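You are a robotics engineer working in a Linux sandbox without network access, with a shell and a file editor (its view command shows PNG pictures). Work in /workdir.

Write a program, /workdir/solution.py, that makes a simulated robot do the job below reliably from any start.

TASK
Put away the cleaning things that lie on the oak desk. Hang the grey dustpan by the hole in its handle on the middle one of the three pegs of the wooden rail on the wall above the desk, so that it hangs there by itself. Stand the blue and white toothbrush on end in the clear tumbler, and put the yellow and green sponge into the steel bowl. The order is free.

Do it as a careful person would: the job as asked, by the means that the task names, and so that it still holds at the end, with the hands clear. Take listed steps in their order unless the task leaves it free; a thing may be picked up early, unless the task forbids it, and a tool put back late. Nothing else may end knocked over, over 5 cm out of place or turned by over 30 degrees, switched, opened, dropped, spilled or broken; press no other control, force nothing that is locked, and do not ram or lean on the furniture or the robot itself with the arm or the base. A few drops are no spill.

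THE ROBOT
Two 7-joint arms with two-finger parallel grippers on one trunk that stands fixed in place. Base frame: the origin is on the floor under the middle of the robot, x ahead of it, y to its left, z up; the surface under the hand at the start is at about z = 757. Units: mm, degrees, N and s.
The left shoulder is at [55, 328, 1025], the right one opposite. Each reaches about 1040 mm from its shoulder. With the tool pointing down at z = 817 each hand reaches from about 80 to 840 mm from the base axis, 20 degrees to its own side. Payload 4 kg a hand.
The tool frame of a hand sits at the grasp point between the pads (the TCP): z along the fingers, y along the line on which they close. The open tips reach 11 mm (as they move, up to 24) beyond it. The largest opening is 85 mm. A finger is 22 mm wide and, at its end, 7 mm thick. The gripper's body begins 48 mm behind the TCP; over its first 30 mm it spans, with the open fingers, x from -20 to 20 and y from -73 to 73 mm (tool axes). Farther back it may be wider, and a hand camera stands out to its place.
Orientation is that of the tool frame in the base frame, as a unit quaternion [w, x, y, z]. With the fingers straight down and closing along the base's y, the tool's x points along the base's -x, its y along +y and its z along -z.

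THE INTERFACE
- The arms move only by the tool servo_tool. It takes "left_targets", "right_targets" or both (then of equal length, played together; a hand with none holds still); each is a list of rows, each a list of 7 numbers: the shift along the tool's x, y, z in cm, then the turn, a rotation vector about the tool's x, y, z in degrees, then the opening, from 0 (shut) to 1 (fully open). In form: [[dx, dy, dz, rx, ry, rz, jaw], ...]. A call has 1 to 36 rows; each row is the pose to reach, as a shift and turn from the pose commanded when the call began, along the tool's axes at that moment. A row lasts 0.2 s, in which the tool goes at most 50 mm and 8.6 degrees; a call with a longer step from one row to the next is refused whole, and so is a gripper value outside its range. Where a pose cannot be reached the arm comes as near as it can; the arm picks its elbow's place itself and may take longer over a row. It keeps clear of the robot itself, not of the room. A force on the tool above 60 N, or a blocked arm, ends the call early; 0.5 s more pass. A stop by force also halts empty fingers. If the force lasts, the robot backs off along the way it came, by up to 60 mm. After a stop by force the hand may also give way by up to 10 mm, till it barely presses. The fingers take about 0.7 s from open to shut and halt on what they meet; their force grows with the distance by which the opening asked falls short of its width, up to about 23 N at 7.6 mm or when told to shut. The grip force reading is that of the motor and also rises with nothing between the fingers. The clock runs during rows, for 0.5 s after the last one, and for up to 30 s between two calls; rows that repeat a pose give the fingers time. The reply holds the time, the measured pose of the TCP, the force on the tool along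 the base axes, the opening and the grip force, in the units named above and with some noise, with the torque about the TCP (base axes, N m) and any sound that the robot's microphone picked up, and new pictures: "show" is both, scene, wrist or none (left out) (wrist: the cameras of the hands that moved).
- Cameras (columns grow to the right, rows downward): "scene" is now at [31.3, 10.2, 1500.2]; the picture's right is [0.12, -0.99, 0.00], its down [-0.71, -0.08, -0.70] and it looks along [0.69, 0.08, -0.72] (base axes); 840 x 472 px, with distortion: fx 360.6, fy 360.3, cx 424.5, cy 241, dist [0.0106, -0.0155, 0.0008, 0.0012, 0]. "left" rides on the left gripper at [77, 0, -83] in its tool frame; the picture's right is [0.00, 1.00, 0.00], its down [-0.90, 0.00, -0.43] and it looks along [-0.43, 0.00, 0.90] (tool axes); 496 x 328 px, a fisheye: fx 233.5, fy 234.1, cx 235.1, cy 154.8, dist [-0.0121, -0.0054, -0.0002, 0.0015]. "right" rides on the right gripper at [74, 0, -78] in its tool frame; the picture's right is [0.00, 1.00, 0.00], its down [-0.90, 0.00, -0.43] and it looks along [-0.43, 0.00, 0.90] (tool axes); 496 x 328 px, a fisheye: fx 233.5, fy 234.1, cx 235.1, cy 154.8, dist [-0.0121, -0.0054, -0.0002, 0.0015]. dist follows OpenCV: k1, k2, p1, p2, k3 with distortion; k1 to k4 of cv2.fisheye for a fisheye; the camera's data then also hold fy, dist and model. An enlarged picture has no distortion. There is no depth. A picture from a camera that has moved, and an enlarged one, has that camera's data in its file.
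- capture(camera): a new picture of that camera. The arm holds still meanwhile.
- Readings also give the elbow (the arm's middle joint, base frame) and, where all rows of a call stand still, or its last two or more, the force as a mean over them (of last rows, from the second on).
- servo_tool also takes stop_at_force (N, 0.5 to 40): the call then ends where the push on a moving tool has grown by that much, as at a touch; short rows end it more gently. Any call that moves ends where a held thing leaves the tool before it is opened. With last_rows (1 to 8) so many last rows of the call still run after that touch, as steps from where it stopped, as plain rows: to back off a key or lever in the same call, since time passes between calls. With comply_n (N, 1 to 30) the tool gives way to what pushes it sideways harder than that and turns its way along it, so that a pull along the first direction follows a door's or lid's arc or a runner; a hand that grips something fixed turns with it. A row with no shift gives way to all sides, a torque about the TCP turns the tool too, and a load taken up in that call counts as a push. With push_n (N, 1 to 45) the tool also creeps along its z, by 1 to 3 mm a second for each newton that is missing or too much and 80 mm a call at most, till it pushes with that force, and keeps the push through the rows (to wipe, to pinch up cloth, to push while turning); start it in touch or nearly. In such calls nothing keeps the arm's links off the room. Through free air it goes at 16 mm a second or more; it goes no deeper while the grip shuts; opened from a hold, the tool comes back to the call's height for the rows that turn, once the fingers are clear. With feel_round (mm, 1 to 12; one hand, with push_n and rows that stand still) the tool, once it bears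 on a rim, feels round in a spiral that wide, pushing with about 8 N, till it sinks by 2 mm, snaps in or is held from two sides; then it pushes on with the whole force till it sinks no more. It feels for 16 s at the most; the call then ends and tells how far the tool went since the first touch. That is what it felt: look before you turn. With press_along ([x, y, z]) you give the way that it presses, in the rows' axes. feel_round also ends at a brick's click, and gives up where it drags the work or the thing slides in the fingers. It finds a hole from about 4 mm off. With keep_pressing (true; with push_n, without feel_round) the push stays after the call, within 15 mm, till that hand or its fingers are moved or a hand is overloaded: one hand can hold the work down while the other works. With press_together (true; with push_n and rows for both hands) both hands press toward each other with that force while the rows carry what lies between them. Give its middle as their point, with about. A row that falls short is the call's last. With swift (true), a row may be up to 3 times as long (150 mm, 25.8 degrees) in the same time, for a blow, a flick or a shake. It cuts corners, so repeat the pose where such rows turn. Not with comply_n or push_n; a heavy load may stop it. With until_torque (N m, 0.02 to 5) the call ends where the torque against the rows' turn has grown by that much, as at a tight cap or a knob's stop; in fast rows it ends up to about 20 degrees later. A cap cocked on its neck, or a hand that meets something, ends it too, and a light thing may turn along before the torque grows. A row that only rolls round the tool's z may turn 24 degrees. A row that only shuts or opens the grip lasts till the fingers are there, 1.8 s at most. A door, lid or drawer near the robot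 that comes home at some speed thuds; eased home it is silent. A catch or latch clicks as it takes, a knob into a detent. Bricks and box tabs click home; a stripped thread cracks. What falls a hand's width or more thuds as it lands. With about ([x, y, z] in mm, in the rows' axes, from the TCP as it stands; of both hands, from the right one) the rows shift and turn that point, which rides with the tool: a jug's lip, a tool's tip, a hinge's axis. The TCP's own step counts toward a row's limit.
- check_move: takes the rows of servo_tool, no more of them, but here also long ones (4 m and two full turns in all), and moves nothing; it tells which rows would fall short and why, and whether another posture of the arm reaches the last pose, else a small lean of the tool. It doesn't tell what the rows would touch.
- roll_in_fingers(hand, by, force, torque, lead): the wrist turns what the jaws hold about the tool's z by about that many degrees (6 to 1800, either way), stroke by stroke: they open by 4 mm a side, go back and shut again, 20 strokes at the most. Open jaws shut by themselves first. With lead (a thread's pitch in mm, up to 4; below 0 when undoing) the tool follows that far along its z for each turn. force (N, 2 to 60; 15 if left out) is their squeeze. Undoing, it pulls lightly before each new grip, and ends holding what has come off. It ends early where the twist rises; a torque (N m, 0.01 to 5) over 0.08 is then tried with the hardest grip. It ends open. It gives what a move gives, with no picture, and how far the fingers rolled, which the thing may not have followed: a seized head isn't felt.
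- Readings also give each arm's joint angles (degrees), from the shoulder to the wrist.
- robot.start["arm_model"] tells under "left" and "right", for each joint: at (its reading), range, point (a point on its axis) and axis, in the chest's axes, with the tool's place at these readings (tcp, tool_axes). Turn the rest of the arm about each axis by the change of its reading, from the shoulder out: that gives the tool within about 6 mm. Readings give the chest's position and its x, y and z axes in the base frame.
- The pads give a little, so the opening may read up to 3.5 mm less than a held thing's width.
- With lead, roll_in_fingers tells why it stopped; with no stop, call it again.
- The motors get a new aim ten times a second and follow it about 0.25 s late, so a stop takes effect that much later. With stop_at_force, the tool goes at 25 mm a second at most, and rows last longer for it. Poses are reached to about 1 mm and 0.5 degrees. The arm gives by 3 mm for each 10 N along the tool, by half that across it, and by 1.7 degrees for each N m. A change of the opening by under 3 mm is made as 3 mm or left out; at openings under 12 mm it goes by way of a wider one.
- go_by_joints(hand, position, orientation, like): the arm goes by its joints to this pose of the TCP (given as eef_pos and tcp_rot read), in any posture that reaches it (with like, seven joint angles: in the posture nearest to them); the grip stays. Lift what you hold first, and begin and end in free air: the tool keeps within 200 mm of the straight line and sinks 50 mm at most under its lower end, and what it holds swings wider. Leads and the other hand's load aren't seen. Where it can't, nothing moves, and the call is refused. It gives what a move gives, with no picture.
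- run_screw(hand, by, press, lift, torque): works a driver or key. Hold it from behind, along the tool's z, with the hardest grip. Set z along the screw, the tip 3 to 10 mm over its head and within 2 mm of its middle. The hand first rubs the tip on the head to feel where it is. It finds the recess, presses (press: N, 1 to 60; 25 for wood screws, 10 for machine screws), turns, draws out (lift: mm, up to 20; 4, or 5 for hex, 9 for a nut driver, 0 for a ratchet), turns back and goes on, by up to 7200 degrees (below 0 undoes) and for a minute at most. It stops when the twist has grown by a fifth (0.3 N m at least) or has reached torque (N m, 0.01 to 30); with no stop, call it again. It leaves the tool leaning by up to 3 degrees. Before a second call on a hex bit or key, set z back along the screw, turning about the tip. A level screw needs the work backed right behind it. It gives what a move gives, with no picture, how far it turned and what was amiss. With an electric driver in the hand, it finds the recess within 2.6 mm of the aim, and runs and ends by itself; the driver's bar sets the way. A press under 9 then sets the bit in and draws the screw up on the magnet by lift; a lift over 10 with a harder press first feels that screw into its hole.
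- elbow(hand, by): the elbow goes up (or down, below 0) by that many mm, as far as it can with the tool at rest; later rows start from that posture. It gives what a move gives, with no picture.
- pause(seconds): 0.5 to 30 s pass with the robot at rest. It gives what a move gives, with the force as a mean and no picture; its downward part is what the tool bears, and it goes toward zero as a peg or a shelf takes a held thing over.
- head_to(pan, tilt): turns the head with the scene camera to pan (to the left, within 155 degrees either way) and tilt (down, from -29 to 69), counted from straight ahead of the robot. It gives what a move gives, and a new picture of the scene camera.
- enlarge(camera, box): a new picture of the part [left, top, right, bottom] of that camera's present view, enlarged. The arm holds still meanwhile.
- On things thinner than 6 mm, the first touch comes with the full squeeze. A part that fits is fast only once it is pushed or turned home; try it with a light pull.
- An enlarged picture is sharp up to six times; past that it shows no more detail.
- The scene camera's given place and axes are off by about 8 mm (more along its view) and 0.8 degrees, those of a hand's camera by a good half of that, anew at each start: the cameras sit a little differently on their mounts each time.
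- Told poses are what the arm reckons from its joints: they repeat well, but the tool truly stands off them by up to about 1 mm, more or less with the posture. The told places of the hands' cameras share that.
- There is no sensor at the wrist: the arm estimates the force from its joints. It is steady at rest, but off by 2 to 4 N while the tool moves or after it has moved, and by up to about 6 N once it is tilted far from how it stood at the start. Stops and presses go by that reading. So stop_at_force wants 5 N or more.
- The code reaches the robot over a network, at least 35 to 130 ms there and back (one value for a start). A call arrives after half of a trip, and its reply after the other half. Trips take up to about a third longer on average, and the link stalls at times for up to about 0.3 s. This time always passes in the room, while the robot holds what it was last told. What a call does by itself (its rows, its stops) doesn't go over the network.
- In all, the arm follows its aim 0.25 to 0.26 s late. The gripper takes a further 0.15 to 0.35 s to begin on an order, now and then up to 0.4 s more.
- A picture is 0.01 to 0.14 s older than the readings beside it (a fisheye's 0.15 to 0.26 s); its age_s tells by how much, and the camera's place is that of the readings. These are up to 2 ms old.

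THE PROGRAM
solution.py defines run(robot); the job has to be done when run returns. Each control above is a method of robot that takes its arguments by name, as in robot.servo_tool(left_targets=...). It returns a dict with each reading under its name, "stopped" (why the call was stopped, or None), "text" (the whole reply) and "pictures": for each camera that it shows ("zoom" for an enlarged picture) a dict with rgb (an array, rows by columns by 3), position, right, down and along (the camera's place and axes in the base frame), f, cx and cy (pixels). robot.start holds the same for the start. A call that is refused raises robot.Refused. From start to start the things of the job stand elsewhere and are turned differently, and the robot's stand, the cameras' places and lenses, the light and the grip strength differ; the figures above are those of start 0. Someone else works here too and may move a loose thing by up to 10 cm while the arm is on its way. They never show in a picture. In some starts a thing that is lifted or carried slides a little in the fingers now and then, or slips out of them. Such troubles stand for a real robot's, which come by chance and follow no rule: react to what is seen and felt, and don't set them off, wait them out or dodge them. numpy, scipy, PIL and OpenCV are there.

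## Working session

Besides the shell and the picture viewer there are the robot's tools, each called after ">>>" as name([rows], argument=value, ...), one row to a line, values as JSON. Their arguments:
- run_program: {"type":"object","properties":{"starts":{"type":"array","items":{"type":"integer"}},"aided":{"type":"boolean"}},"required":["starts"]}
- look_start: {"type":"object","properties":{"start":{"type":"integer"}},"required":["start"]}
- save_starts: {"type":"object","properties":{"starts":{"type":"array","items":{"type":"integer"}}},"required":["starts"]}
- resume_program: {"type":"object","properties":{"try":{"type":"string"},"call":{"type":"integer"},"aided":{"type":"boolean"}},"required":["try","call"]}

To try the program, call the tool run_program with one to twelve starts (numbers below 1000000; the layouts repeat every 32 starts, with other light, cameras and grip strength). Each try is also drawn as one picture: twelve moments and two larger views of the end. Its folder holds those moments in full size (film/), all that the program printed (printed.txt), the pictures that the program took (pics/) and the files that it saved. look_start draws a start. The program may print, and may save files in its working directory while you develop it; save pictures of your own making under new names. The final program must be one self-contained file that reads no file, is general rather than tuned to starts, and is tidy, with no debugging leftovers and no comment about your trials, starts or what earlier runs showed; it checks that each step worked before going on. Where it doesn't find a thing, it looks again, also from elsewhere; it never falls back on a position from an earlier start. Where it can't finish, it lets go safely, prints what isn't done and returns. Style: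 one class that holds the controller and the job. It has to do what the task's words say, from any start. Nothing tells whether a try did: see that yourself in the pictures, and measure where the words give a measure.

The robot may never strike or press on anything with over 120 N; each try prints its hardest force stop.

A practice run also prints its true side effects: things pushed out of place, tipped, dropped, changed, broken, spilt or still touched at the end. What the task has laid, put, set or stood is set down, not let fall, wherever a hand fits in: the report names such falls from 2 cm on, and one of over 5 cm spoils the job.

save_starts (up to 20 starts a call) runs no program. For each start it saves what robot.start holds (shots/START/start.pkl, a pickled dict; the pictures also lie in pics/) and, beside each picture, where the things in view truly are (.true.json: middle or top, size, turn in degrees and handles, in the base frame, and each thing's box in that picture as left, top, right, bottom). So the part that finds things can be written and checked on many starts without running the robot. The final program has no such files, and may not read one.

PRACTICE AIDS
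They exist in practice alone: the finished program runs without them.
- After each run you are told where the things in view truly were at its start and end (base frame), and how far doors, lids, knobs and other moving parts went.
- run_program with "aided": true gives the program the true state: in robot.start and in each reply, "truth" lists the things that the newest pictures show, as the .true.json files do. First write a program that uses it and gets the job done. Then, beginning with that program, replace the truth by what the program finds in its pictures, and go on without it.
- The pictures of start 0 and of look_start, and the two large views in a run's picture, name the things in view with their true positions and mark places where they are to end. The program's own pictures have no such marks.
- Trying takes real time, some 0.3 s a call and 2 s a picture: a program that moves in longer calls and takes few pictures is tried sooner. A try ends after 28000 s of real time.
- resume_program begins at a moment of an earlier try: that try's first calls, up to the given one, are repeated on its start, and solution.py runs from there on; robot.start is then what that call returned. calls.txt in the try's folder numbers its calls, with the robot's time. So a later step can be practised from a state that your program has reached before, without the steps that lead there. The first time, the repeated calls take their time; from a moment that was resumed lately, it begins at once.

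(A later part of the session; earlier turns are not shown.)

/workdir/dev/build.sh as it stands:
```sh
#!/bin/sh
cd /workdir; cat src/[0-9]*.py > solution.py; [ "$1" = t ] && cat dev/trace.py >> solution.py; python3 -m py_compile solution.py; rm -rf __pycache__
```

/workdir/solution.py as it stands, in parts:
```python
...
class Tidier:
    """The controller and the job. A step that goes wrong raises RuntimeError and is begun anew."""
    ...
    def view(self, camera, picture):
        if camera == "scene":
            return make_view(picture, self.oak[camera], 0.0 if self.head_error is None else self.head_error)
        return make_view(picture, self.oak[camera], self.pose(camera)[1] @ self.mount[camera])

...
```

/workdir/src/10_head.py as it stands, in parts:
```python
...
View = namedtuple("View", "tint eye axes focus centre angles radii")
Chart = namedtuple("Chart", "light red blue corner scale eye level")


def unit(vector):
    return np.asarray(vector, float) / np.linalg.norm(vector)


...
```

```bash
cd /workdir && cat src/40_job.py src/90_run.py
```

```text
    # ------------------------------------------------------------------ taking and letting go

    def approach(self, name, grasps, opening, hands, onward=lambda grasp: [], **posture):
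        """Bring a hand over a thing, following it till it lies where expected: (hand, pose of the grasp).

        Hands and grasps come in order of preference. The posture also has to suit the poses that follow `onward`.
        """
        looking = None
        for _ in range(6):
            options = []
            for hand, (rank, grasp) in product(hands, enumerate(grasps(self.things[name]))):
                plan = self.plan(hand, [raised(grasp, HOVER), grasp, *onward(grasp)], **posture)
                points = self.swept([raised(grasp, HOVER / 2), grasp], opening)
                room = self.gaps(points, [name]).min()
                if plan and room > 3:
                    tightness = max(0, 15 - room) + max(0, 8 - self.clutter_gap(points))
                    cost = plan[0] + 200 * hands.index(hand) + 10 * rank + 25 * tightness
                    options.append((cost, hand, grasp, plan[1][0]))
            if not options:
                raise RuntimeError(f"no hand can get at the {name}")
            _, hand, grasp, joints = min(options, key=lambda option: option[0])
            here, hover = self.pose(hand), raised(grasp, HOVER)
            if hand == looking and np.linalg.norm(here[0] - hover[0]) < 15 and np.linalg.norm(bend(here, hover)) < 10:
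                self.taken_from[hand] = grasp, joints
                self.set_jaws(hand, opening)
                return hand, grasp
            self.rest(OTHER[hand])
            self.set_jaws(hand, FULL_OPENING)
            self.travel(hand, hover, joints)
            self.locate(self.look(hand), name)
            looking = hand
        raise RuntimeError(f"the {name} doesn't stay in its place")

    def descend(self, hand, pose):
        """Come down on a pose from straight above; nothing may be in the way."""
        self.glide(hand, raised(pose, 45))
        if self.glide(hand, pose, touch=9) and self.pose(hand)[0][2] > pose[0][2] + 4:
            raise RuntimeError("something is in the fingers' way")

    def grip(self, hand, name, opening, widths, load):
        self.set_jaws(hand, opening)
        if not (self.holds(hand) and widths[0] < self.width(hand) < widths[1]):
            self.set_jaws(hand, min(self.width(hand) + 25, FULL_OPENING))
            raise RuntimeError(f"the fingers missed the {name}")
        self.load[hand] = load
        del self.things[name]

    def release(self, hand, opening, away):
        """Open, and draw the hand back along its own axes."""
        self.set_jaws(hand, opening)
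        self.load[hand] = NO_LOAD
        self.glide(hand, moved(self.pose(hand), away))

    def let_go(self, hand):
        """Set down what the hand still holds where it was taken, and bring the hand clear."""
        if self.holds(hand):
            grasp, joints = self.taken_from[hand]
            if np.linalg.norm(self.pose(hand)[0] - grasp[0]) > HOVER:
                self.travel(hand, raised(grasp, HOVER), joints)
            self.glide(hand, raised(grasp, -2), touch=6)
            self.set_jaws(hand, min(self.width(hand) + 25, FULL_OPENING))
        self.load[hand] = NO_LOAD
        here = self.pose(hand)
        if (self.gaps(self.swept([here], self.opening[hand]))[1:] < 0).any():
            self.glide(hand, raised(here, 2 * HOVER))
        elif here[0][2] < DESK + 75:
            self.glide(hand, raised(here, HOVER))
        self.rest(hand)
        self.set_jaws(hand, FULL_OPENING)

    # ------------------------------------------------------------------ the sponge

    def stow_sponge(self):
        def grasps(sponge):
            along = towards(sponge.heading)
            return [(above_desk(sponge.xy - side * shift * along[:2], sponge.size[2] - 8 + abs(lean) / 3),
                     turn(along, lean) @ aim(-Z, side * along))
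                    for lean in (0, -14, 14) for shift in (8, 20) for side in (1, -1)]

        self.survey("sponge", "bowl")
        bowl = self.things["bowl"]
        if np.linalg.norm(self.things["sponge"].xy - bowl.xy) < BOWL_RADIUS - 40:
            return
        hands = [hand for hand in hands_near(bowl) if self.plan(hand, looking_down(above_desk(bowl.xy, 190))[6:7])]
        hand, grasp = self.approach("sponge", grasps, FULL_OPENING, hands)
        width = self.things["sponge"].size[1]
        self.descend(hand, grasp)
        self.grip(hand, "sponge", 0.72 * width, (0.6 * width, width), SPONGE_LOAD)
        self.glide(hand, raised(grasp, HOVER + 20))
        self.reach([hand], looking_down(above_desk(bowl.xy, 190)))
        for _ in range(4):
            axes = self.pose(hand)[1]
            over = above_desk(self.locate(self.look(hand), "bowl").xy - 9 * axes[:2, 0], 190), axes
            if np.linalg.norm(over[0] - self.pose(hand)[0]) < 25:
                break
            self.glide(hand, over)
        self.glide(hand, raised(over, -25), raised(over, -70))
        floor = raised(over, grasp[0][2] - over[0][2])
        self.glide(hand, floor, touch=6)
        if self.pose(hand)[0][2] > floor[0][2] + 20:
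            self.glide(hand, over)
            raise RuntimeError("the sponge met something above the bowl's floor")
        self.release(hand, 75, (0, 0, -150))
        if area_within(self.look(hand), sponginess, self.things["bowl"], BOWL_RADIUS - 40, 40) < 1500:
            raise RuntimeError("the sponge isn't in the bowl")

    # ------------------------------------------------------------------ the toothbrush

    def upright(self, heading, hold, height):
        """The pose that holds the toothbrush, leaning a little, with its foot so high over the tumbler's place."""
        axes = aim(towards(heading, BRUSH_LEAN), Z) @ turn(Y, -hold.swivel)
        foot = above_desk(self.things["tumbler"].xy - 8 * towards(heading)[:2], height)
        return foot - axes @ held_brush(hold)[0], axes

    def plan_upright(self, hand, hold):
        """(cost, heading, joint angles) for the best side from which to lower the toothbrush, or None."""
        options = []
        for heading in (*range(-135, -44, 15), *range(45, 136, 15)):
            poses = [self.upright(heading, hold, height) for height in (120, 60, TUMBLER_FLOOR)]
            plan = self.plan(hand, [*poses, moved(poses[-1], (30, 0, -70))])
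            room = self.gaps(self.swept(poses, 40), ["tumbler"]).min()
            if plan and room > 10:
                in_view = self.sight_gap(hand, plan[1][0], above_desk(self.things["tumbler"].xy, TUMBLER_HEIGHT))
                crossing_over = heading * SHOULDER[hand][1] > 0
                cost = plan[0] + 5 * max(0, 40 - room) + 15 * max(0, 35 - in_view) + 150 * crossing_over
                options.append((cost, heading, plan[1][0]))
        return min(options, default=None)

    def take_toothbrush(self):
        """Pinch the neck with the finger tips on the desk, and lift: (hand, hold)."""
        def grasps(brush):
            along = towards(brush.heading)
            tips = [brush.xy + grip * along[:2] for grip in BRUSH_GRIPS]
            lean = 16 if min(np.linalg.norm(tips[0] - shoulder[:2]) for shoulder in SHOULDER.values()) > 690 else 0
            axes = turn(Y, -lean) @ aim(-Z, along)
            return [moved((above_desk(tip, 2 + lean / 5), axes), -tip_reach(0) * Z) for tip in tips]

        hold = Hold(BRUSH_GRIPS[0], 0.0, BRUSH_DEPTH)
        hands = [hand for hand in hands_near(self.things["toothbrush"]) if self.plan_upright(hand, hold)]
        hand, grasp = self.approach("toothbrush", grasps, 28, hands)
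        hold = hold._replace(grip=np.linalg.norm(grasp[0][:2] - self.things["toothbrush"].xy))
        self.descend(hand, raised(grasp, 3))
        self.call("servo_tool", **{hand + "_targets": [[0, 0, 0, 0, 0, 0, 28 / FULL_OPENING]] * 6}, push_n=6)
        self.grip(hand, "toothbrush", 0, (6, 17), held_brush(hold))
        self.glide(hand, raised(grasp, HOVER), step=15)
        return hand, hold

    def erect_toothbrush(self, hand, hold):
        """Turn it upright over the open desk, where it could be picked up again if it fell."""
        plan = self.plan_upright(hand, hold)
        if plan:
            position, axes = self.upright(plan[1], hold, 135)
            midway = np.r_[(self.pose(hand)[0][:2] + DESK_MIDDLE) / 2, position[2]], axes
            plan = self.plan(hand, [midway], flips=[plan[2][5] < 0])
            if plan and self.gaps(self.swept([midway], 12, self.load[hand])).min() > 30:
                self.travel(hand, midway, plan[1][0])

    def poise_toothbrush(self, hand, hold):
        """Bring its foot over the tumbler, allowing for how it has shifted in the fingers: (heading, hold)."""
        for _ in range(4):
            plan = self.plan_upright(hand, hold)
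            if not plan:
                raise RuntimeError("the hand can't get at the tumbler")
            _, heading, joints = plan
            self.travel(hand, self.upright(heading, hold, 120), joints)
            view = self.look("scene")
            quality, hold = find_held_toothbrush(view, self.pose(hand))
            if quality < 0.45:
                raise RuntimeError("the toothbrush isn't to be seen in the fingers")
            self.load[hand] = held_brush(hold)
            self.locate(view, "tumbler")
            here, over = self.pose(hand), self.upright(heading, hold, 120)
            if np.linalg.norm(over[0] - here[0]) < 35 and np.linalg.norm(bend(here, over)) < 10:
                return heading, hold
        raise RuntimeError("the toothbrush keeps shifting")

    def toothbrush_stands(self):
        """Do the head, and then a hand from above, see the toothbrush's blue inside the tumbler?"""
        def shows(view):
            return area_within(view, blueness, tumbler, TUMBLER_RADIUS, TUMBLER_HEIGHT) > 80

        tumbler = self.things["tumbler"]
        if not shows(self.glance()):
            return False
        hand = self.reach(SHOULDER, looking_down(above_desk(tumbler.xy, 260)))
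        return shows(self.look(hand))

    def stand_toothbrush(self):
        self.survey("tumbler")
        if self.toothbrush_stands():
            return
        self.survey("toothbrush")
        hand, hold = self.take_toothbrush()
        self.erect_toothbrush(hand, hold)
        heading, hold = self.poise_toothbrush(hand, hold)
        over, inside, floor = (self.upright(heading, hold, height) for height in (120, 105, TUMBLER_FLOOR - 14))
        try:
            self.glide(hand, over, inside)
            self.glide(hand, floor, touch=5)
        except RuntimeError:
            if self.holds(hand):
                raise
        if self.holds(hand) and self.pose(hand)[0][2] > floor[0][2] + 45:
            self.glide(hand, over)
            raise RuntimeError("the toothbrush met something above the tumbler's floor")
        self.release(hand, 40, (30, 0, -70))
        self.things["standing toothbrush"] = Thing(self.things["tumbler"].xy, heading)
        self.rest(hand)
        if not self.toothbrush_stands():
            del self.things["standing toothbrush"]
            raise RuntimeError("the toothbrush isn't in the tumbler")

    # ------------------------------------------------------------------ the dustpan

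    @staticmethod
    def handle_grasp(pan):
        along = towards(pan.heading)
        return above_desk(pan.xy + PAN_GRIP * along[:2], HANDLE_HEIGHT - 1), aim(-Z, -along)

    @staticmethod
    def pan_at(grasp):
        return Thing(moved(grasp, PAN_GRIP * X)[0][:2], heading_of(-grasp[1][:, 0]))

    def on_peg(self, hole, depth):
        """The pose that holds the hole, given in the tool's axes, in line with the peg and so far past its tip."""
        axes = PEG_AXES @ turn(Y, np.degrees(np.arctan2(hole[2] - self.hole_level, hole[0])))
        return self.peg_tip + depth * PEG_AXES[:, 2] - axes @ hole, axes

    def lift_path(self, grasp):
        """The way from the desk to the peg.

        The fingers can't hold the dustpan level, so it is first rolled up onto its side, one edge on the desk.
        """
        along = -grasp[1][:, 0]

        def rolled(angle, height):
            return above_desk(grasp[0], height), turn(along, angle) @ grasp[1]

        roll = [rolled(angle, np.dot((HANDLE_HEIGHT - 1, PAN_HALF), towards(angle)[:2]) + min(3, angle / 3))
                for angle in range(0, 66, 5)]
        hanging = above_desk(grasp[0] + 20 * along, 380), aim(towards(heading_of(along) + 80, 15), Z)
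        front = moved((self.peg_tip, PEG_AXES), (-PAN_GRIP, 0, -70))
        between = (hanging[0] + front[0]) / 2 * (1, 1, 0) + (0, 30, front[0][2] + 15), aim(towards(45, 10), Z)
        return roll, [rolled(80, 250), hanging, between, front]

    def liftable(self, pan, spare=0):
        """Can the right hand take the dustpan from there to the peg?"""
        grasp = self.handle_grasp(pan)
        if np.linalg.norm(grasp[0] - SHOULDER["right"]) > 735 - spare or not -8 < pan.heading < 16:
            return False
        roll, carry = self.lift_path(grasp)
        return bool(self.plan("right", [raised(grasp, HOVER), grasp], **PAN_POSTURE)) and self.gaps(
            self.swept(steps(roll + carry[:-1], 25, 8), HANDLE_WIDTH, PAN_LOAD), ["dustpan"]).min() > 8 + spare / 2

    def take_handle(self, hand, grasps, **wishes):
        _, grasp = self.approach("dustpan", grasps, 55, [hand], **wishes)
        self.descend(hand, grasp)
        self.grip(hand, "dustpan", 0, (18, 27), PAN_LOAD)

    def drag_way(self, grasp, **posture):
        """The left hand's way over bare desk to the nearest place where the dustpan can be lifted.

        One that lies far askew is only turned half way at first.
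        """
        def room(poses):
            points = self.swept(poses, HANDLE_WIDTH, PAN_LOAD)
            return np.r_[self.gaps(points, ["dustpan"]).min(axis=1), self.clutter_gap(points)]

        pan = self.pan_at(grasp)
        askew = abs(pan.heading) > 80
        needed = room([grasp]).clip(max=17) - 3
        places = [Thing(grasp[0][:2] + shift - PAN_GRIP * towards(heading)[:2], heading)
                  for shift in block(range(-260, 161, 20), range(-360, 121, 20), [0])[:, :2]
                  for heading in ([pan.heading / 2] if askew else [0, 10])]
        places.sort(key=lambda place: np.linalg.norm(place.xy - pan.xy) + 2 * abs(place.heading - pan.heading))
        for place in places:
            goal = raised(self.handle_grasp(place), 1)
            if (room([goal]) >= needed).all() and (askew or self.liftable(place, 15)):
                for corners in ([grasp, goal], [grasp, (goal[0], grasp[1]), goal]):
                    way = steps(corners, 20, 5)
                    whole = [raised(grasp, HOVER), *way, raised(goal, HOVER)]
                    if (room(way) >= needed).all() and self.plan("left", whole, **posture):
                        return way
        raise RuntimeError("there is no free place to draw the dustpan to")

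    def drag_dustpan(self):
        self.take_handle("left", lambda pan: [self.handle_grasp(pan)], onward=self.drag_way)
        try:
            if self.glide("left", *self.drag_way(self.pose("left"), flips=[self.joints("left")[5] < 0]), touch=12):
                raise RuntimeError("the dustpan caught on something")
        finally:
            self.things["dustpan"] = self.pan_at(self.pose("left"))
            self.release("left", 55, (0, 0, -HOVER))

    def see_hole(self):
        """Where the hole sits in the tool's axes, from a view of the handle's end against the rail."""
        hole = np.array([PAN_GRIP, 0, self.hole_level])
        for _ in range(5):
            pose = self.on_peg(hole, -32)
            eye, end = moved(pose, HAND_CAMERA)[0], moved(pose, hole + 6 * X)[0]
            foot = self.peg_tip + PEG_LENGTH * PEG_AXES[:, 2]
            behind = eye + (end - eye) * (foot[0] - eye[0]) / (end[0] - eye[0])
            self.glide("right", raised(pose, foot[2] - behind[2]))
            quality, found = self.measure_hole(hole)
            if quality > 0.75:
                return found
            hole = found if quality > 0.35 else hole - 12 * X
        raise RuntimeError("the dustpan's hole isn't to be seen")

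    def measure_hole(self, hole):
        pose = self.pose("right")
        return find_hole(self.zoom("right", moved(pose, hole)[0]), pose, hole)

    def thread_dustpan(self):
        """Put the hole over the peg, and make sure that it is on it."""
        for _ in range(3):
            hole = self.see_hole()
            self.glide("right", self.on_peg(hole, -26), self.on_peg(hole, -20), step=10)
            self.glide("right", self.on_peg(hole, -17), self.on_peg(hole, 34), step=5, touch=7)
            quality, found = self.measure_hole(hole)
            off = (moved(self.pose("right"), found)[0] - self.peg_tip) @ PEG_AXES
            if quality > 0.55 and np.hypot(off[0], off[1]) < 5 and off[2] > 20:
                return
            self.glide("right", self.on_peg(hole, -32), step=8)
        raise RuntimeError("the hole didn't go over the peg")

    def dustpan_hangs(self):
        """Does the right hand's camera, from before the peg, see the handle's end on it?"""
        hung = moved((self.peg_tip, PEG_AXES), (-PAN_GRIP, 0, 40))
        if np.linalg.norm(self.pose("right")[0] - hung[0]) > 110:
            self.reach(["right"], [moved(hung, (0, 0, -90))], flips=[True], swivels=[-15])
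        self.call("pause", seconds=2)
        return find_hole(self.zoom("right", moved(hung, PAN_GRIP * X)[0]), hung, PAN_GRIP * X)[0] > 0.5

    def hang_dustpan(self):
        if self.peg_tip is None:
            self.find_peg()
        if "dustpan" not in self.survey():
            if self.dustpan_hangs():
                return
            self.survey("dustpan")
        for _ in range(3):
            if not self.liftable(self.things["dustpan"], 5):
                self.drag_dustpan()
        self.take_handle("right", lambda pan: [self.handle_grasp(pan)] if self.liftable(pan) else [], **PAN_POSTURE)
        quality, hole = self.measure_hole(PAN_GRIP * X)
        self.hole_level = hole[2] if quality > 0.25 else 0.0
        roll, carry = self.lift_path(self.pose("right"))
        try:
            self.glide("right", *roll[1:], spin=3)
            if self.state["right_elbow"][2] < SHOULDER["right"][2] + 150:
                raise RuntimeError("the elbow has sunk too low to pass over the desk")
            self.glide("right", *carry)
            self.thread_dustpan()
        except RuntimeError:
            if self.holds("right"):
                path = roll + carry
                nearest = np.argmin([np.linalg.norm(pose[0] - self.pose("right")[0]) for pose in path])
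                self.glide("right", *[raised(pose, 4) for pose in path[nearest::-1]], spin=3)
            raise
        self.glide("right", raised(self.pose("right"), -2))
        self.release("right", 55, (0, 0, -80))
        self.wall = self.peg_tip[0] - 20
        if not self.dustpan_hangs():
            raise RuntimeError("the dustpan doesn't hang on the peg")

    # ------------------------------------------------------------------ the job

    def clear_hands(self):
        for hand in SHOULDER:
            for _ in range(2):
                try:
                    self.let_go(hand)
                    break
                except RuntimeError as trouble:
                    print(f"letting go with the {hand} hand: {trouble}")

    def attempt(self, step):
        """Run a step; after trouble, clear the hands and begin it anew. True once it has worked."""
        for _ in range(TRIES):
            try:
                step()
                return True
            except RuntimeError as trouble:
                print(f"{step.__name__}: {trouble}")
            self.clear_hands()
        return False

    def work(self):
        jobs = {"sponge": self.stow_sponge, "dustpan": self.hang_dustpan, "toothbrush": self.stand_toothbrush}
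        for _ in range(ROUNDS):
            if self.head_error is None and not self.attempt(self.align_head):
                continue
            for name, job in jobs.items():
                if name not in self.done and self.attempt(job):
                    self.done.add(name)
        self.clear_hands()
        left = [name for name in jobs if name not in self.done]
        print(f"Not put away: {', '.join(left)}." if left else "All three things are put away.")


def run(robot):
    Tidier(robot).work()
```

```bash
cd /workdir && sh dev/build.sh && wc solution.py && awk 'length>120{print FILENAME": "FNR": "length}' solution.py; grep -n -i "trace\|debug\|open(\|imwrite\|truth\|start [0-9]\|TODO" solution.py; python3 - <<'E'
import ast,re,collections
src=open('/workdir/solution.py').read()
t=ast.parse(src)
defs=[]
for n in ast.walk(t):
    if isinstance(n,(ast.FunctionDef,ast.ClassDef)): defs.append(n.name)
for n in t.body:
    if isinstance(n,ast.Assign):
        for x in ast.walk(n.targets[0]):
            if isinstance(x,ast.Name): defs.append(x.id)
    if isinstance(n,(ast.Import,ast.ImportFrom)):
        for a in n.names: defs.append(a.asname or a.name)
for d in defs:
    c=len(re.findall(r'\b'+d+r'\b',src))
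    if c<2: print('unused',d)
# attributes
attrs=collections.Counter(re.findall(r'self\.(\w+)',src))
for a,c in attrs.items():
    if c<2 and ('def '+a) not in src: print('attr once',a)
# unused args / locals
for f in ast.walk(t):
    if isinstance(f,ast.FunctionDef):
        loads={n.id for n in ast.walk(f) if isinstance(n,ast.Name) and isinstance(n.ctx,ast.Load)}
        stores={n.id for n in ast.walk(f) if isinstance(n,ast.Name) and isinstance(n.ctx,ast.Store)}
        args={a.arg for a in f.args.args}
        for v in (stores|args)-loads:
            if v not in('_','self'): print(f.name,'unused local',v)
E
python3 -m pyflakes solution.py 2>&1 | head; python3 -m pycodestyle --max-line-length=120 solution.py 2>&1 | head; grep -n -B3 -A3 "^# -----\|^def pane\|^class \|^def run\|^# How to look" solution.py | head -80
```

```text
 1274  7493 64592 solution.py
unused run
unused __init__
python3.13: No module named pyflakes
python3.13: No module named pycodestyle
168-    block((PAN_BACK, PAN_BACK + 48), np.linspace(-PAN_HALF, PAN_HALF, 9), (55,)),
169-    block(np.linspace(PAN_TIP, PAN_BACK, 7), (-10, 10), (HANDLE_HEIGHT - 7,))])
170-
171:# ---------------------------------------------------------------------- pictures
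172-
173-def make_view(picture, oak=None, shift=0.0):
174-    """A picture as log brightness, redness and blueness, counted from the desk's if `oak` is given."""
--
435-    return error
436-
437-
438:def pane(middle, across, up, reach, scale):
439-    """A grid of points round `middle` on the plane that two directions span."""
440-    us, vs = np.meshgrid(*(np.arange(-half, half, scale) for half in reach))
441-    return middle + us[..., None] * across + vs[..., None] * up
--
497-    return quality, hole
498-
499-
500:# How to look for a thing: its middle lies `ahead` of its place; chart scale and least quality from afar and near by.
501-Search = namedtuple("Search", "find ahead far_scale far_quality near_scale near_quality")
502-SEARCHES = {"sponge": Search(find_sponge, 0, 3.0, 0.75, 1.5, 0.6),
503-            "toothbrush": Search(find_toothbrush, 95, 2.5, 0.35, 1.2, 0.35),
--
506-            "bowl": Search(find_bowl, 0, 2.0, 0.3, 1.5, 0.28)}
507-
508-
509:class Tidier:
510-    """The controller and the job. A step that goes wrong raises RuntimeError and is begun anew."""
511-
512-    def __init__(self, robot):
--
1270-        print(f"Not put away: {', '.join(left)}." if left else "All three things are put away.")
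1271-
1272-
1273:def run(robot):
1274-    Tidier(robot).work()
```

```bash
cd /workdir && python3 - <<'E'
p='src/10_head.py'
s=open(p).read()
s=s.replace('''Chart = namedtuple("Chart", "light red blue corner scale eye level")


def unit''','''Chart = namedtuple("Chart", "light red blue corner scale eye level")


# ---------------------------------------------------------------------- geometry

def unit''')
open(p,'w').write(s.rstrip('\n')+'\n\n\n')
E
head -3 src/12_pictures.py; cat dev/trace.py
sh dev/build.sh t; cat >> solution.py <<'E'


_spot = Tidier.spot
def _blind(self, view, name):
    from_head = np.linalg.norm(view.eye - self.head) < 120
    if from_head and self.head_error is not None and name in ("sponge", "toothbrush", "dustpan"):
        return False
    found = _spot(self, view, name)
    if not from_head:
        print("hand spot", name, found, self.things.get(name))
    return found
Tidier.spot = _blind
E
python3 -m py_compile solution.py; rm -rf __pycache__
```

```text
# ---------------------------------------------------------------------- pictures

def make_view(picture, oak=None, shift=0.0):


# ---- dev trace
import time as _t
np.set_printoptions(precision=1, suppress=True, linewidth=200)
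_J = [None]
DONE_ = ['sponge', 'dustpan']; WALL_ = 900
RANGE_ = [[-175.0, 175.0], [-126.0, 126.0], [-175.0, 175.0], [2.0, 145.0], [-175.0, 175.0], [-117.0, 117.0], [-175.0, 175.0]]
def _log(*a):
    with open('trace.txt', 'a') as f: print('%5.1f' % _J[0].state['time_s'], *a, file=f)
def _wrapf(name, f, fmt):
    def g(*a, **k):
        t0 = _t.process_time(); r = f(*a, **k); s = fmt(r, *a)
        if s: _log(name, s)
        return r
    return g
for _n, _s in list(SEARCHES.items()):
    SEARCHES[_n] = _s._replace(find=_wrapf(_n[:5], _s.find, lambda r, v, m, reach, sc: None if reach[1] > 600 and r[0] > 0.6 else '%s %.2f %s %.1f' % ('H' if v.eye[2] > 1400 else 'h', r[0], r[1].xy, r[1].heading)))
find_hole = _wrapf('hole', find_hole, lambda r, *a: '%.2f %s' % r)
find_held_toothbrush = _wrapf('held', find_held_toothbrush, lambda r, *a: '%.2f %s' % (r[0], np.array(r[1])))
find_rail = _wrapf('rail', find_rail, lambda r, *a: '%.2f %s' % r)
crossing = _wrapf('tip', crossing, lambda r, *a: '%s %.2f' % r)
area_within = _wrapf('area', area_within, lambda r, *a: '%.0f' % r)
_init = Tidier.__init__
def _i(s, r):
    _J[0] = s
    resumed = r.start['time_s'] > 0.5
    if resumed:
        st = dict(r.start); st['pictures'] = {}
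        for h in SHOULDER: r.servo_tool(**{h + '_targets': [[0, 0, 0, 0, 0, 0, 1]]})
        r.go_by_joints(hand='left', position=[373, 335, 1130], orientation=[0, 0, 1, 0], like=[-107, -15, -82, 90, -15, 92, -156])
        st.update(r.go_by_joints(hand='right', position=[373, -335, 1130], orientation=[0, 0, 1, 0], like=[-107, -17, -80, 90, -17, 93, -152])); st['pictures'] = {}
        r.head_to(pan=6, tilt=46)
        for c in ('left', 'right', 'scene'):
            rep = r.capture(camera=c); pics = rep.pop('pictures'); st.update(rep); st['pictures'][c] = pics[c]
        st.setdefault('arm_model', {'left': {'range': RANGE_}})
        r.start = st
    _init(s, r)
    if resumed: s.done = set(DONE_); s.wall = WALL_
Tidier.__init__ = _i
Tidier.grip = _wrapf('grip', Tidier.grip, lambda r, s, h, n, *a: '%s %s w%.1f f%.0f' % (h[0], s.pose(h)[0], s.width(h), s.state[h + '_grasp_force']))
_rel = Tidier.release
def _r(s, h, *a): _log('release', h[0], s.pose(h)[0], 'w', s.width(h)); _rel(s, h, *a)
Tidier.release = _r
_g = Tidier.glide
def _gl(s, h, *p, **k):
    r = _g(s, h, *p, **k)
    if k.get('step') in (5, 10): _log('  peg err', (moved(s.pose(h), 76 * X)[0] - moved(p[-1], 76 * X)[0]) @ PEG_AXES, r, s.state[h + '_wrist_force'])
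    return r
Tidier.glide = _gl
_ch = Tidier.clear_hands
def _a(s):
    _log('clear hands'); print('  at', s.state['time_s']); _ch(s)
Tidier.clear_hands = _a
_call = Tidier.call
def _c(s, control, **a):
    def w(t):
        with open('all.txt', 'a') as f: print(t, file=f)
    hand = a.get('hand') or ('left' if 'left_targets' in a else 'right' if 'right_targets' in a else None)
    try:
        r = _call(s, control, **a)
    except RuntimeError as e:
        w('%5.1f REFUSED %s %s from %s' % (s.state['time_s'], control, a if control != 'servo_tool' else '', s.joints(hand) if hand else '')); raise
    if hand:
        w('%5.1f %s %s %s z%s w%.1f g%.0f F%s q%s %s' % (s.state['time_s'], control[:5], hand[0], s.pose(hand)[0], s.pose(hand)[1][:, 2], s.width(hand), s.state[hand + '_grasp_force'], s.state[hand + '_wrist_force'], s.joints(hand).round().astype(int), (r['stopped'] or '')[:60]))
    else:
        w('%5.1f %s %s' % (s.state['time_s'], control, a.get('camera', '')))
    return r
Tidier.call = _c
```

>>> run_program(starts=[1,3,8])

```text
start 1: the program ran to its end; ended at 267 s after 126 calls; force stops 0; side effects: none; picture: runs/027_start1/film.png
truly, at the start (base frame, mm): dustpan middle [692.0, 150.0, 789.0], turned 0.0 degrees; middle peg top [982.0, -200.0, 1226.0], turned -90.0 degrees; toothbrush middle [490.0, 394.0, 765.0], turned 56.0 degrees; tumbler middle [510.0, -97.0, 803.0], turned 10.0 degrees; sponge middle [420.0, 70.0, 773.0]; steel mixing bowl middle [400.0, -280.0, 807.0], turned -90.0 degrees; surface spray bottle trigger middle [487.0, -451.0, 982.0], turned to -0.0 degrees (shut 0.0, open 20.0); soap dispenser pump middle [349.0, -475.0, 915.0], slid to -0.0 (shut 0.0, open 13.0); surface spray bottle middle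 [500.0, -485.0, 892.0], turned -70.0 degrees; soap dispenser middle [340.0, -480.0, 825.0], turned -150.0 degrees; tail comb middle [345.0, 380.0, 759.0], turned -82.0 degrees; comb middle [330.0, 130.0, 759.0], turned -96.0 degrees; nail brush middle [340.0, -70.0, 774.0], turned -78.0 degrees
truly, at the end (base frame, mm): dustpan middle [970.0, -200.0, 1064.0], turned -179.0 degrees; middle peg top [982.0, -200.0, 1226.0], turned -90.0 degrees; toothbrush middle [498.0, -119.0, 847.0], turned -114.0 degrees; tumbler middle [510.0, -97.0, 803.0], turned 10.0 degrees; sponge middle [401.0, -282.0, 778.0]; steel mixing bowl middle [400.0, -280.0, 807.0], turned -90.0 degrees; surface spray bottle trigger middle [487.0, -451.0, 982.0], turned to -0.0 degrees (shut 0.0, open 20.0); soap dispenser pump middle [349.0, -475.0, 915.0], slid to -0.0 (shut 0.0, open 13.0); surface spray bottle middle [500.0, -485.0, 892.0], turned -70.0 degrees; soap dispenser middle [340.0, -480.0, 825.0], turned -150.0 degrees; tail comb middle [345.0, 380.0, 759.0], turned -82.0 degrees; nail brush middle [340.0, -70.0, 774.0], turned -78.0 degrees
truly, parts that move: surface spray bottle trigger turns from 0 (shut) to 20 (open) degrees: -0 at the start, -0 to -0 on the way, -0 at the end; soap dispenser pump slides from 0 (shut) to 13 (open) mm: -0 at the start, -0 to -0 on the way, -0 at the end; hair dryer switch slides from 0 (shut) to 20 (open) mm: -0 at the start, -0 to -0 on the way, -0 at the end
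hand spot sponge True Thing(xy=array([416.1,  70.2]), heading=np.float64(90.85943669269625), size=(90.0, 60.0, 32.0))
hand spot dustpan True Thing(xy=array([509., 152.]), heading=np.float64(-0.8594366926962209), size=None)
hand spot toothbrush True Thing(xy=array([438.9, 310.7]), heading=np.float64(55.70281653651881), size=None)
  at 259.9
All three things are put away.

start 3: the program ran to its end; ended at 332 s after 148 calls; force stops 0; side effects: none; picture: runs/027_start3/film.png
truly, at the start (base frame, mm): dustpan middle [692.0, 200.0, 789.0], turned 0.0 degrees; middle peg top [982.0, -150.0, 1226.0], turned -90.0 degrees; toothbrush middle [354.0, 310.0, 765.0], turned -1.0 degrees; tumbler middle [566.0, 7.0, 803.0], turned -126.0 degrees; sponge middle [417.0, 114.0, 773.0]; steel mixing bowl middle [450.0, -220.0, 807.0], turned -91.0 degrees; surface spray bottle trigger middle [487.0, -401.0, 982.0], turned to -0.0 degrees (shut 0.0, open 20.0); soap dispenser pump middle [349.0, -425.0, 915.0], slid to -0.0 (shut 0.0, open 13.0); surface spray bottle middle [500.0, -435.0, 892.0], turned -70.0 degrees; soap dispenser middle [340.0, -430.0, 825.0], turned -150.0 degrees; tail comb middle [345.0, 430.0, 759.0], turned -82.0 degrees; comb middle [330.0, 180.0, 759.0], turned -96.0 degrees
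truly, at the end (base frame, mm): dustpan middle [970.0, -150.0, 1064.0], turned 179.0 degrees; middle peg top [982.0, -150.0, 1226.0], turned -90.0 degrees; toothbrush middle [561.0, -17.0, 847.0], turned -105.0 degrees; tumbler middle [566.0, 7.0, 803.0], turned -126.0 degrees; sponge middle [450.0, -222.0, 778.0]; steel mixing bowl middle [450.0, -220.0, 807.0], turned -91.0 degrees; surface spray bottle trigger middle [487.0, -401.0, 982.0], turned to -0.0 degrees (shut 0.0, open 20.0); soap dispenser pump middle [349.0, -425.0, 915.0], slid to -0.0 (shut 0.0, open 13.0); surface spray bottle middle [500.0, -435.0, 892.0], turned -70.0 degrees; soap dispenser middle [340.0, -430.0, 825.0], turned -150.0 degrees; tail comb middle [345.0, 430.0, 759.0], turned -82.0 degrees
truly, parts that move: surface spray bottle trigger turns from 0 (shut) to 20 (open) degrees: -0 at the start, -0 to -0 on the way, -0 at the end; soap dispenser pump slides from 0 (shut) to 13 (open) mm: -0 at the start, -0 to -0 on the way, -0 at the end; hair dryer switch slides from 0 (shut) to 20 (open) mm: -0 at the start, -0 to -0 on the way, -0 at the end
hand spot sponge True Thing(xy=array([414.5, 116. ]), heading=np.float64(109.29718346348119), size=(90.0, 60.0, 32.0))
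hand spot dustpan True Thing(xy=array([534.5, 200. ]), heading=np.float64(0.0), size=None)
hang_dustpan: no hand can get at the dustpan
  at 149.8
hand spot dustpan True Thing(xy=array([399.5, 251. ]), heading=np.float64(0.0), size=None)
hand spot toothbrush True Thing(xy=array([260. , 309.9]), heading=np.float64(-1.4323944878270538), size=None)
  at 325.8
All three things are put away.

start 8: the program ran to its end; ended at 300 s after 141 calls; force stops 0; side effects: none; picture: runs/027_start8/film.png
truly, at the start (base frame, mm): dustpan middle [642.0, 200.0, 789.0], turned 0.0 degrees; middle peg top [932.0, -150.0, 1226.0], turned -90.0 degrees; toothbrush middle [441.0, 184.0, 765.0], turned -91.0 degrees; tumbler middle [508.0, -5.0, 803.0], turned 176.0 degrees; sponge middle [363.0, 166.0, 773.0]; steel mixing bowl middle [350.0, -230.0, 807.0], turned -90.0 degrees; surface spray bottle trigger middle [437.0, -401.0, 982.0], turned to -0.0 degrees (shut 0.0, open 20.0); surface spray bottle middle [450.0, -435.0, 892.0], turned -70.0 degrees; soap dispenser pump middle [299.0, -425.0, 915.0], slid to -0.0 (shut 0.0, open 13.0); tail comb middle [295.0, 430.0, 759.0], turned -82.0 degrees; hair dryer plug middle [750.0, -538.0, 897.0], turned -180.0 degrees; soap dispenser middle [290.0, -430.0, 825.0], turned -150.0 degrees; hair dryer switch middle [699.0, -185.0, 801.0], slid to -0.0 (shut 0.0, open 20.0); comb middle [280.0, 180.0, 759.0], turned -96.0 degrees
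truly, at the end (base frame, mm): dustpan middle [922.0, -150.0, 1064.0], turned 180.0 degrees; middle peg top [932.0, -150.0, 1226.0], turned -90.0 degrees; toothbrush middle [514.0, -33.0, 846.0], turned -95.0 degrees; tumbler middle [508.0, -5.0, 803.0], turned 176.0 degrees; sponge middle [349.0, -226.0, 779.0]; steel mixing bowl middle [350.0, -230.0, 807.0], turned -90.0 degrees; surface spray bottle trigger middle [437.0, -401.0, 982.0], turned to -0.0 degrees (shut 0.0, open 20.0); soap dispenser pump middle [299.0, -425.0, 915.0], slid to -0.0 (shut 0.0, open 13.0); surface spray bottle middle [450.0, -435.0, 892.0], turned -70.0 degrees; soap dispenser middle [290.0, -430.0, 825.0], turned -150.0 degrees; tail comb middle [295.0, 430.0, 759.0], turned -82.0 degrees
truly, parts that move: surface spray bottle trigger turns from 0 (shut) to 20 (open) degrees: -0 at the start, -0 to -0 on the way, -0 at the end; soap dispenser pump slides from 0 (shut) to 13 (open) mm: -0 at the start, -0 to -0 on the way, -0 at the end; hair dryer switch slides from 0 (shut) to 20 (open) mm: -0 at the start, -0 to -0 on the way, -0 at the end
hand spot sponge False Thing(xy=array([367.2, 174.7]), heading=np.float64(60.0), size=(90.0, 60.0, 32.0))
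hand spot sponge True Thing(xy=array([359.5, 162.7]), heading=np.float64(62.57831007808869), size=(90.0, 60.0, 32.0))
hand spot dustpan True Thing(xy=array([486.5, 197. ]), heading=np.float64(0.0), size=None)
hand spot toothbrush True Thing(xy=array([441.4, 155. ]), heading=np.float64(89.28380275608646), size=None)
stand_toothbrush: stopped in row 7 (left hand): the held thing left the tool; the commanded pose is now the measured one
  at 236.3
hand spot toothbrush True Thing(xy=array([464.4, 255.4]), heading=np.float64(-93.85140826825943), size=None)
  at 295.3
All three things are put away.
```

```bash
cd /workdir && tail -22 runs/027_start8/trace.txt; awk '$1>195 && $1<240' runs/027_start8/all.txt | cut -c1-210
```

```text
150.9 grip r [521.6 179.1 805.4] w21.9 f45
150.9 hole 0.29 [77.   1.  -1.2]
167.7 hole 0.86 [72.9  2.7  5.5]
169.5   peg err [ 0.1 -0.3 -0.3] False [0.6, 0.4, -2.7]
172.7   peg err [ 0.7 -0.   0.6] False [2.1, -0.6, -1.2]
172.7 hole 0.96 [72.9  2.9  5.3]
174.0 release r [ 924.3 -150.1 1149.3] w 21.9
179.8 hole 0.94 [75.6 -0.5 -3.3]
192.6 area 0
213.6 tooth h 0.84 [441. 278.] -91.0
223.9 tooth h 0.83 [441.3 275.9] -91.4
234.2 grip l [438.8 160.5 780.1] w10.5 f45
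236.3 clear hands
245.3 area 0
256.3 tooth h 0.68 [462.9 258.5] -93.9
266.6 grip l [455.5 143.5 779.8] w8.1 f44
276.9 held 0.89 [113.   -4.7  21.3]
276.9 tumbl H 0.67 [513.   -7.2] 0.0
283.3 release l [512.3 -12.3 885.1] w 8.1
292.2 area 842
295.3 area 544
295.3 clear hands
195.5 head_to 
197.2 head_to 
198.7 go_by l [ 419.8  399.1 1057.4] z[-0.  0. -1.] w54.9 g0 F[1.6, 0.8, -0.1] q[-12   8  -2  95   0  76 131] 
198.7 capture left
201.3 servo l [ 420.2  399.5 1057.5] z[ 0.  0. -1.] w84.9 g0 F[1.0, 1.2, 0.0] q[-12   8  -2  95   0  76 131] 
213.6 go_by l [442.6 269.4 843.1] z[-0.  0. -1.] w84.9 g0 F[1.1, 1.1, 0.3] q[ 10  27   2 114  -2  39 -96] 
213.6 capture left
223.9 go_by l [438.5 163.6 843.4] z[ 0.  0. -1.] w84.9 g0 F[0.9, 1.2, 0.7] q[ 23  30  -1 110   1  41  66] 
223.9 capture left
227.5 servo l [438.4 163.1 843.4] z[ 0.  0. -1.] w28.5 g0 F[1.2, 1.3, 0.7] q[ 23  30  -1 110   1  41  66] 
228.6 servo l [439.2 160.7 830.6] z[-0. -0. -1.] w28.5 g0 F[0.9, 1.4, -0.1] q[ 23  31  -2 110   1  39  67] 
231.0 servo l [438.2 161.2 786.1] z[-0. -0. -1.] w28.5 g0 F[3.0, 0.9, -0.3] q[ 22  36  -2 112   1  32  66] 
232.8 servo l [438.6 161.  779.3] z[-0. -0. -1.] w28.5 g1 F[0.8, 0.5, 5.8] q[ 23  37  -2 112   1  31  66] 
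234.2 servo l [438.8 160.5 780.1] z[-0.  0. -1.] w10.5 g45 F[0.3, 1.4, 7.3] q[ 23  37  -1 112   2  31  66] 
236.3 servo l [437.9 161.9 839.8] z[ 0. -0. -1.] w0.0 g32 F[1.1, 0.6, -0.6] q[ 22  30  -2 110   2  40  66] stopped in row 7 (left hand): the held thing left the tool; 
239.6 go_by l [ 399.5  470.  1130.8] z[ 0.  0. -1.] w0.0 g32 F[1.4, -0.9, 1.0] q[-20   7   3  84   0  89  23] 
```

View /workdir/runs/027_start8/film.png

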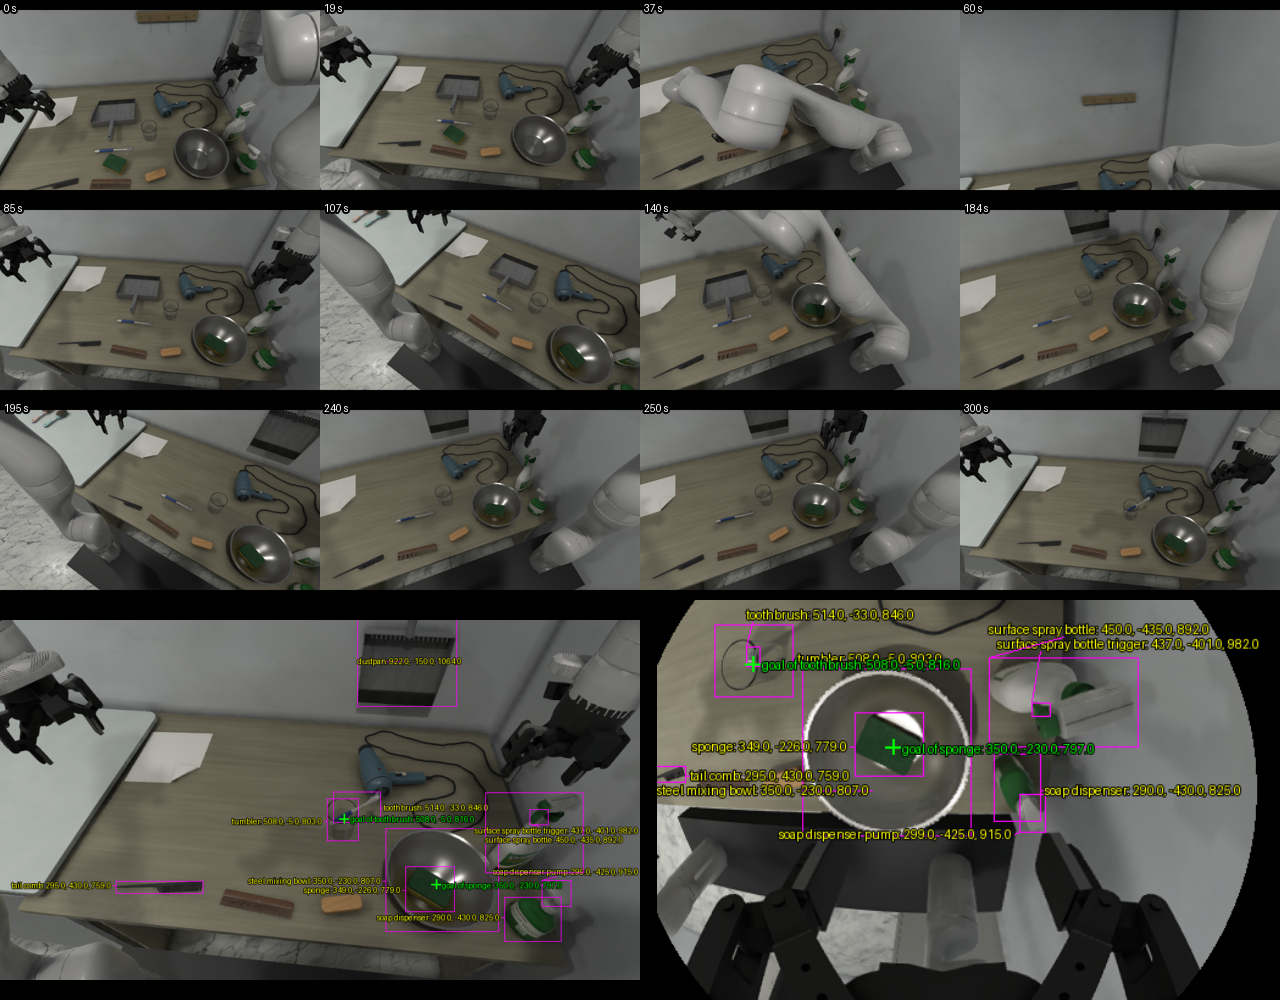

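```bash
cd /workdir && sh dev/build.sh && grep -c "_blind\|_wrapf\|trace" solution.py; tail -5 solution.py; sed -n 52,60p solution.py; sed -n 168,178p solution.py; md5sum solution.py; cp solution.py dev/solution_clean_a.py
```

```text
0
        print(f"Not put away: {', '.join(left)}." if left else "All three things are put away.")


def run(robot):
    Tidier(robot).work()
Chart = namedtuple("Chart", "light red blue corner scale eye level")


# ---------------------------------------------------------------------- geometry

def unit(vector):
    return np.asarray(vector, float) / np.linalg.norm(vector)


    block((PAN_BACK, PAN_LIP), np.linspace(-PAN_HALF, PAN_HALF, 15), (2,)),
    block(np.linspace(PAN_BACK, PAN_LIP, 13), (-PAN_HALF, PAN_HALF), (2,)),
    block((PAN_BACK, PAN_BACK + 48), np.linspace(-PAN_HALF, PAN_HALF, 9), (55,)),
    block(np.linspace(PAN_TIP, PAN_BACK, 7), (-10, 10), (HANDLE_HEIGHT - 7,))])


# ---------------------------------------------------------------------- pictures

def make_view(picture, oak=None, shift=0.0):
    """A picture as log brightness, redness and blueness, counted from the desk's if `oak` is given."""
    logs = np.log(cv2.GaussianBlur(np.asarray(picture["rgb"], np.float32), (0, 0), 0.8) + 4)
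de8119f80960e29fd0af7f172a23f8a2  solution.py
```

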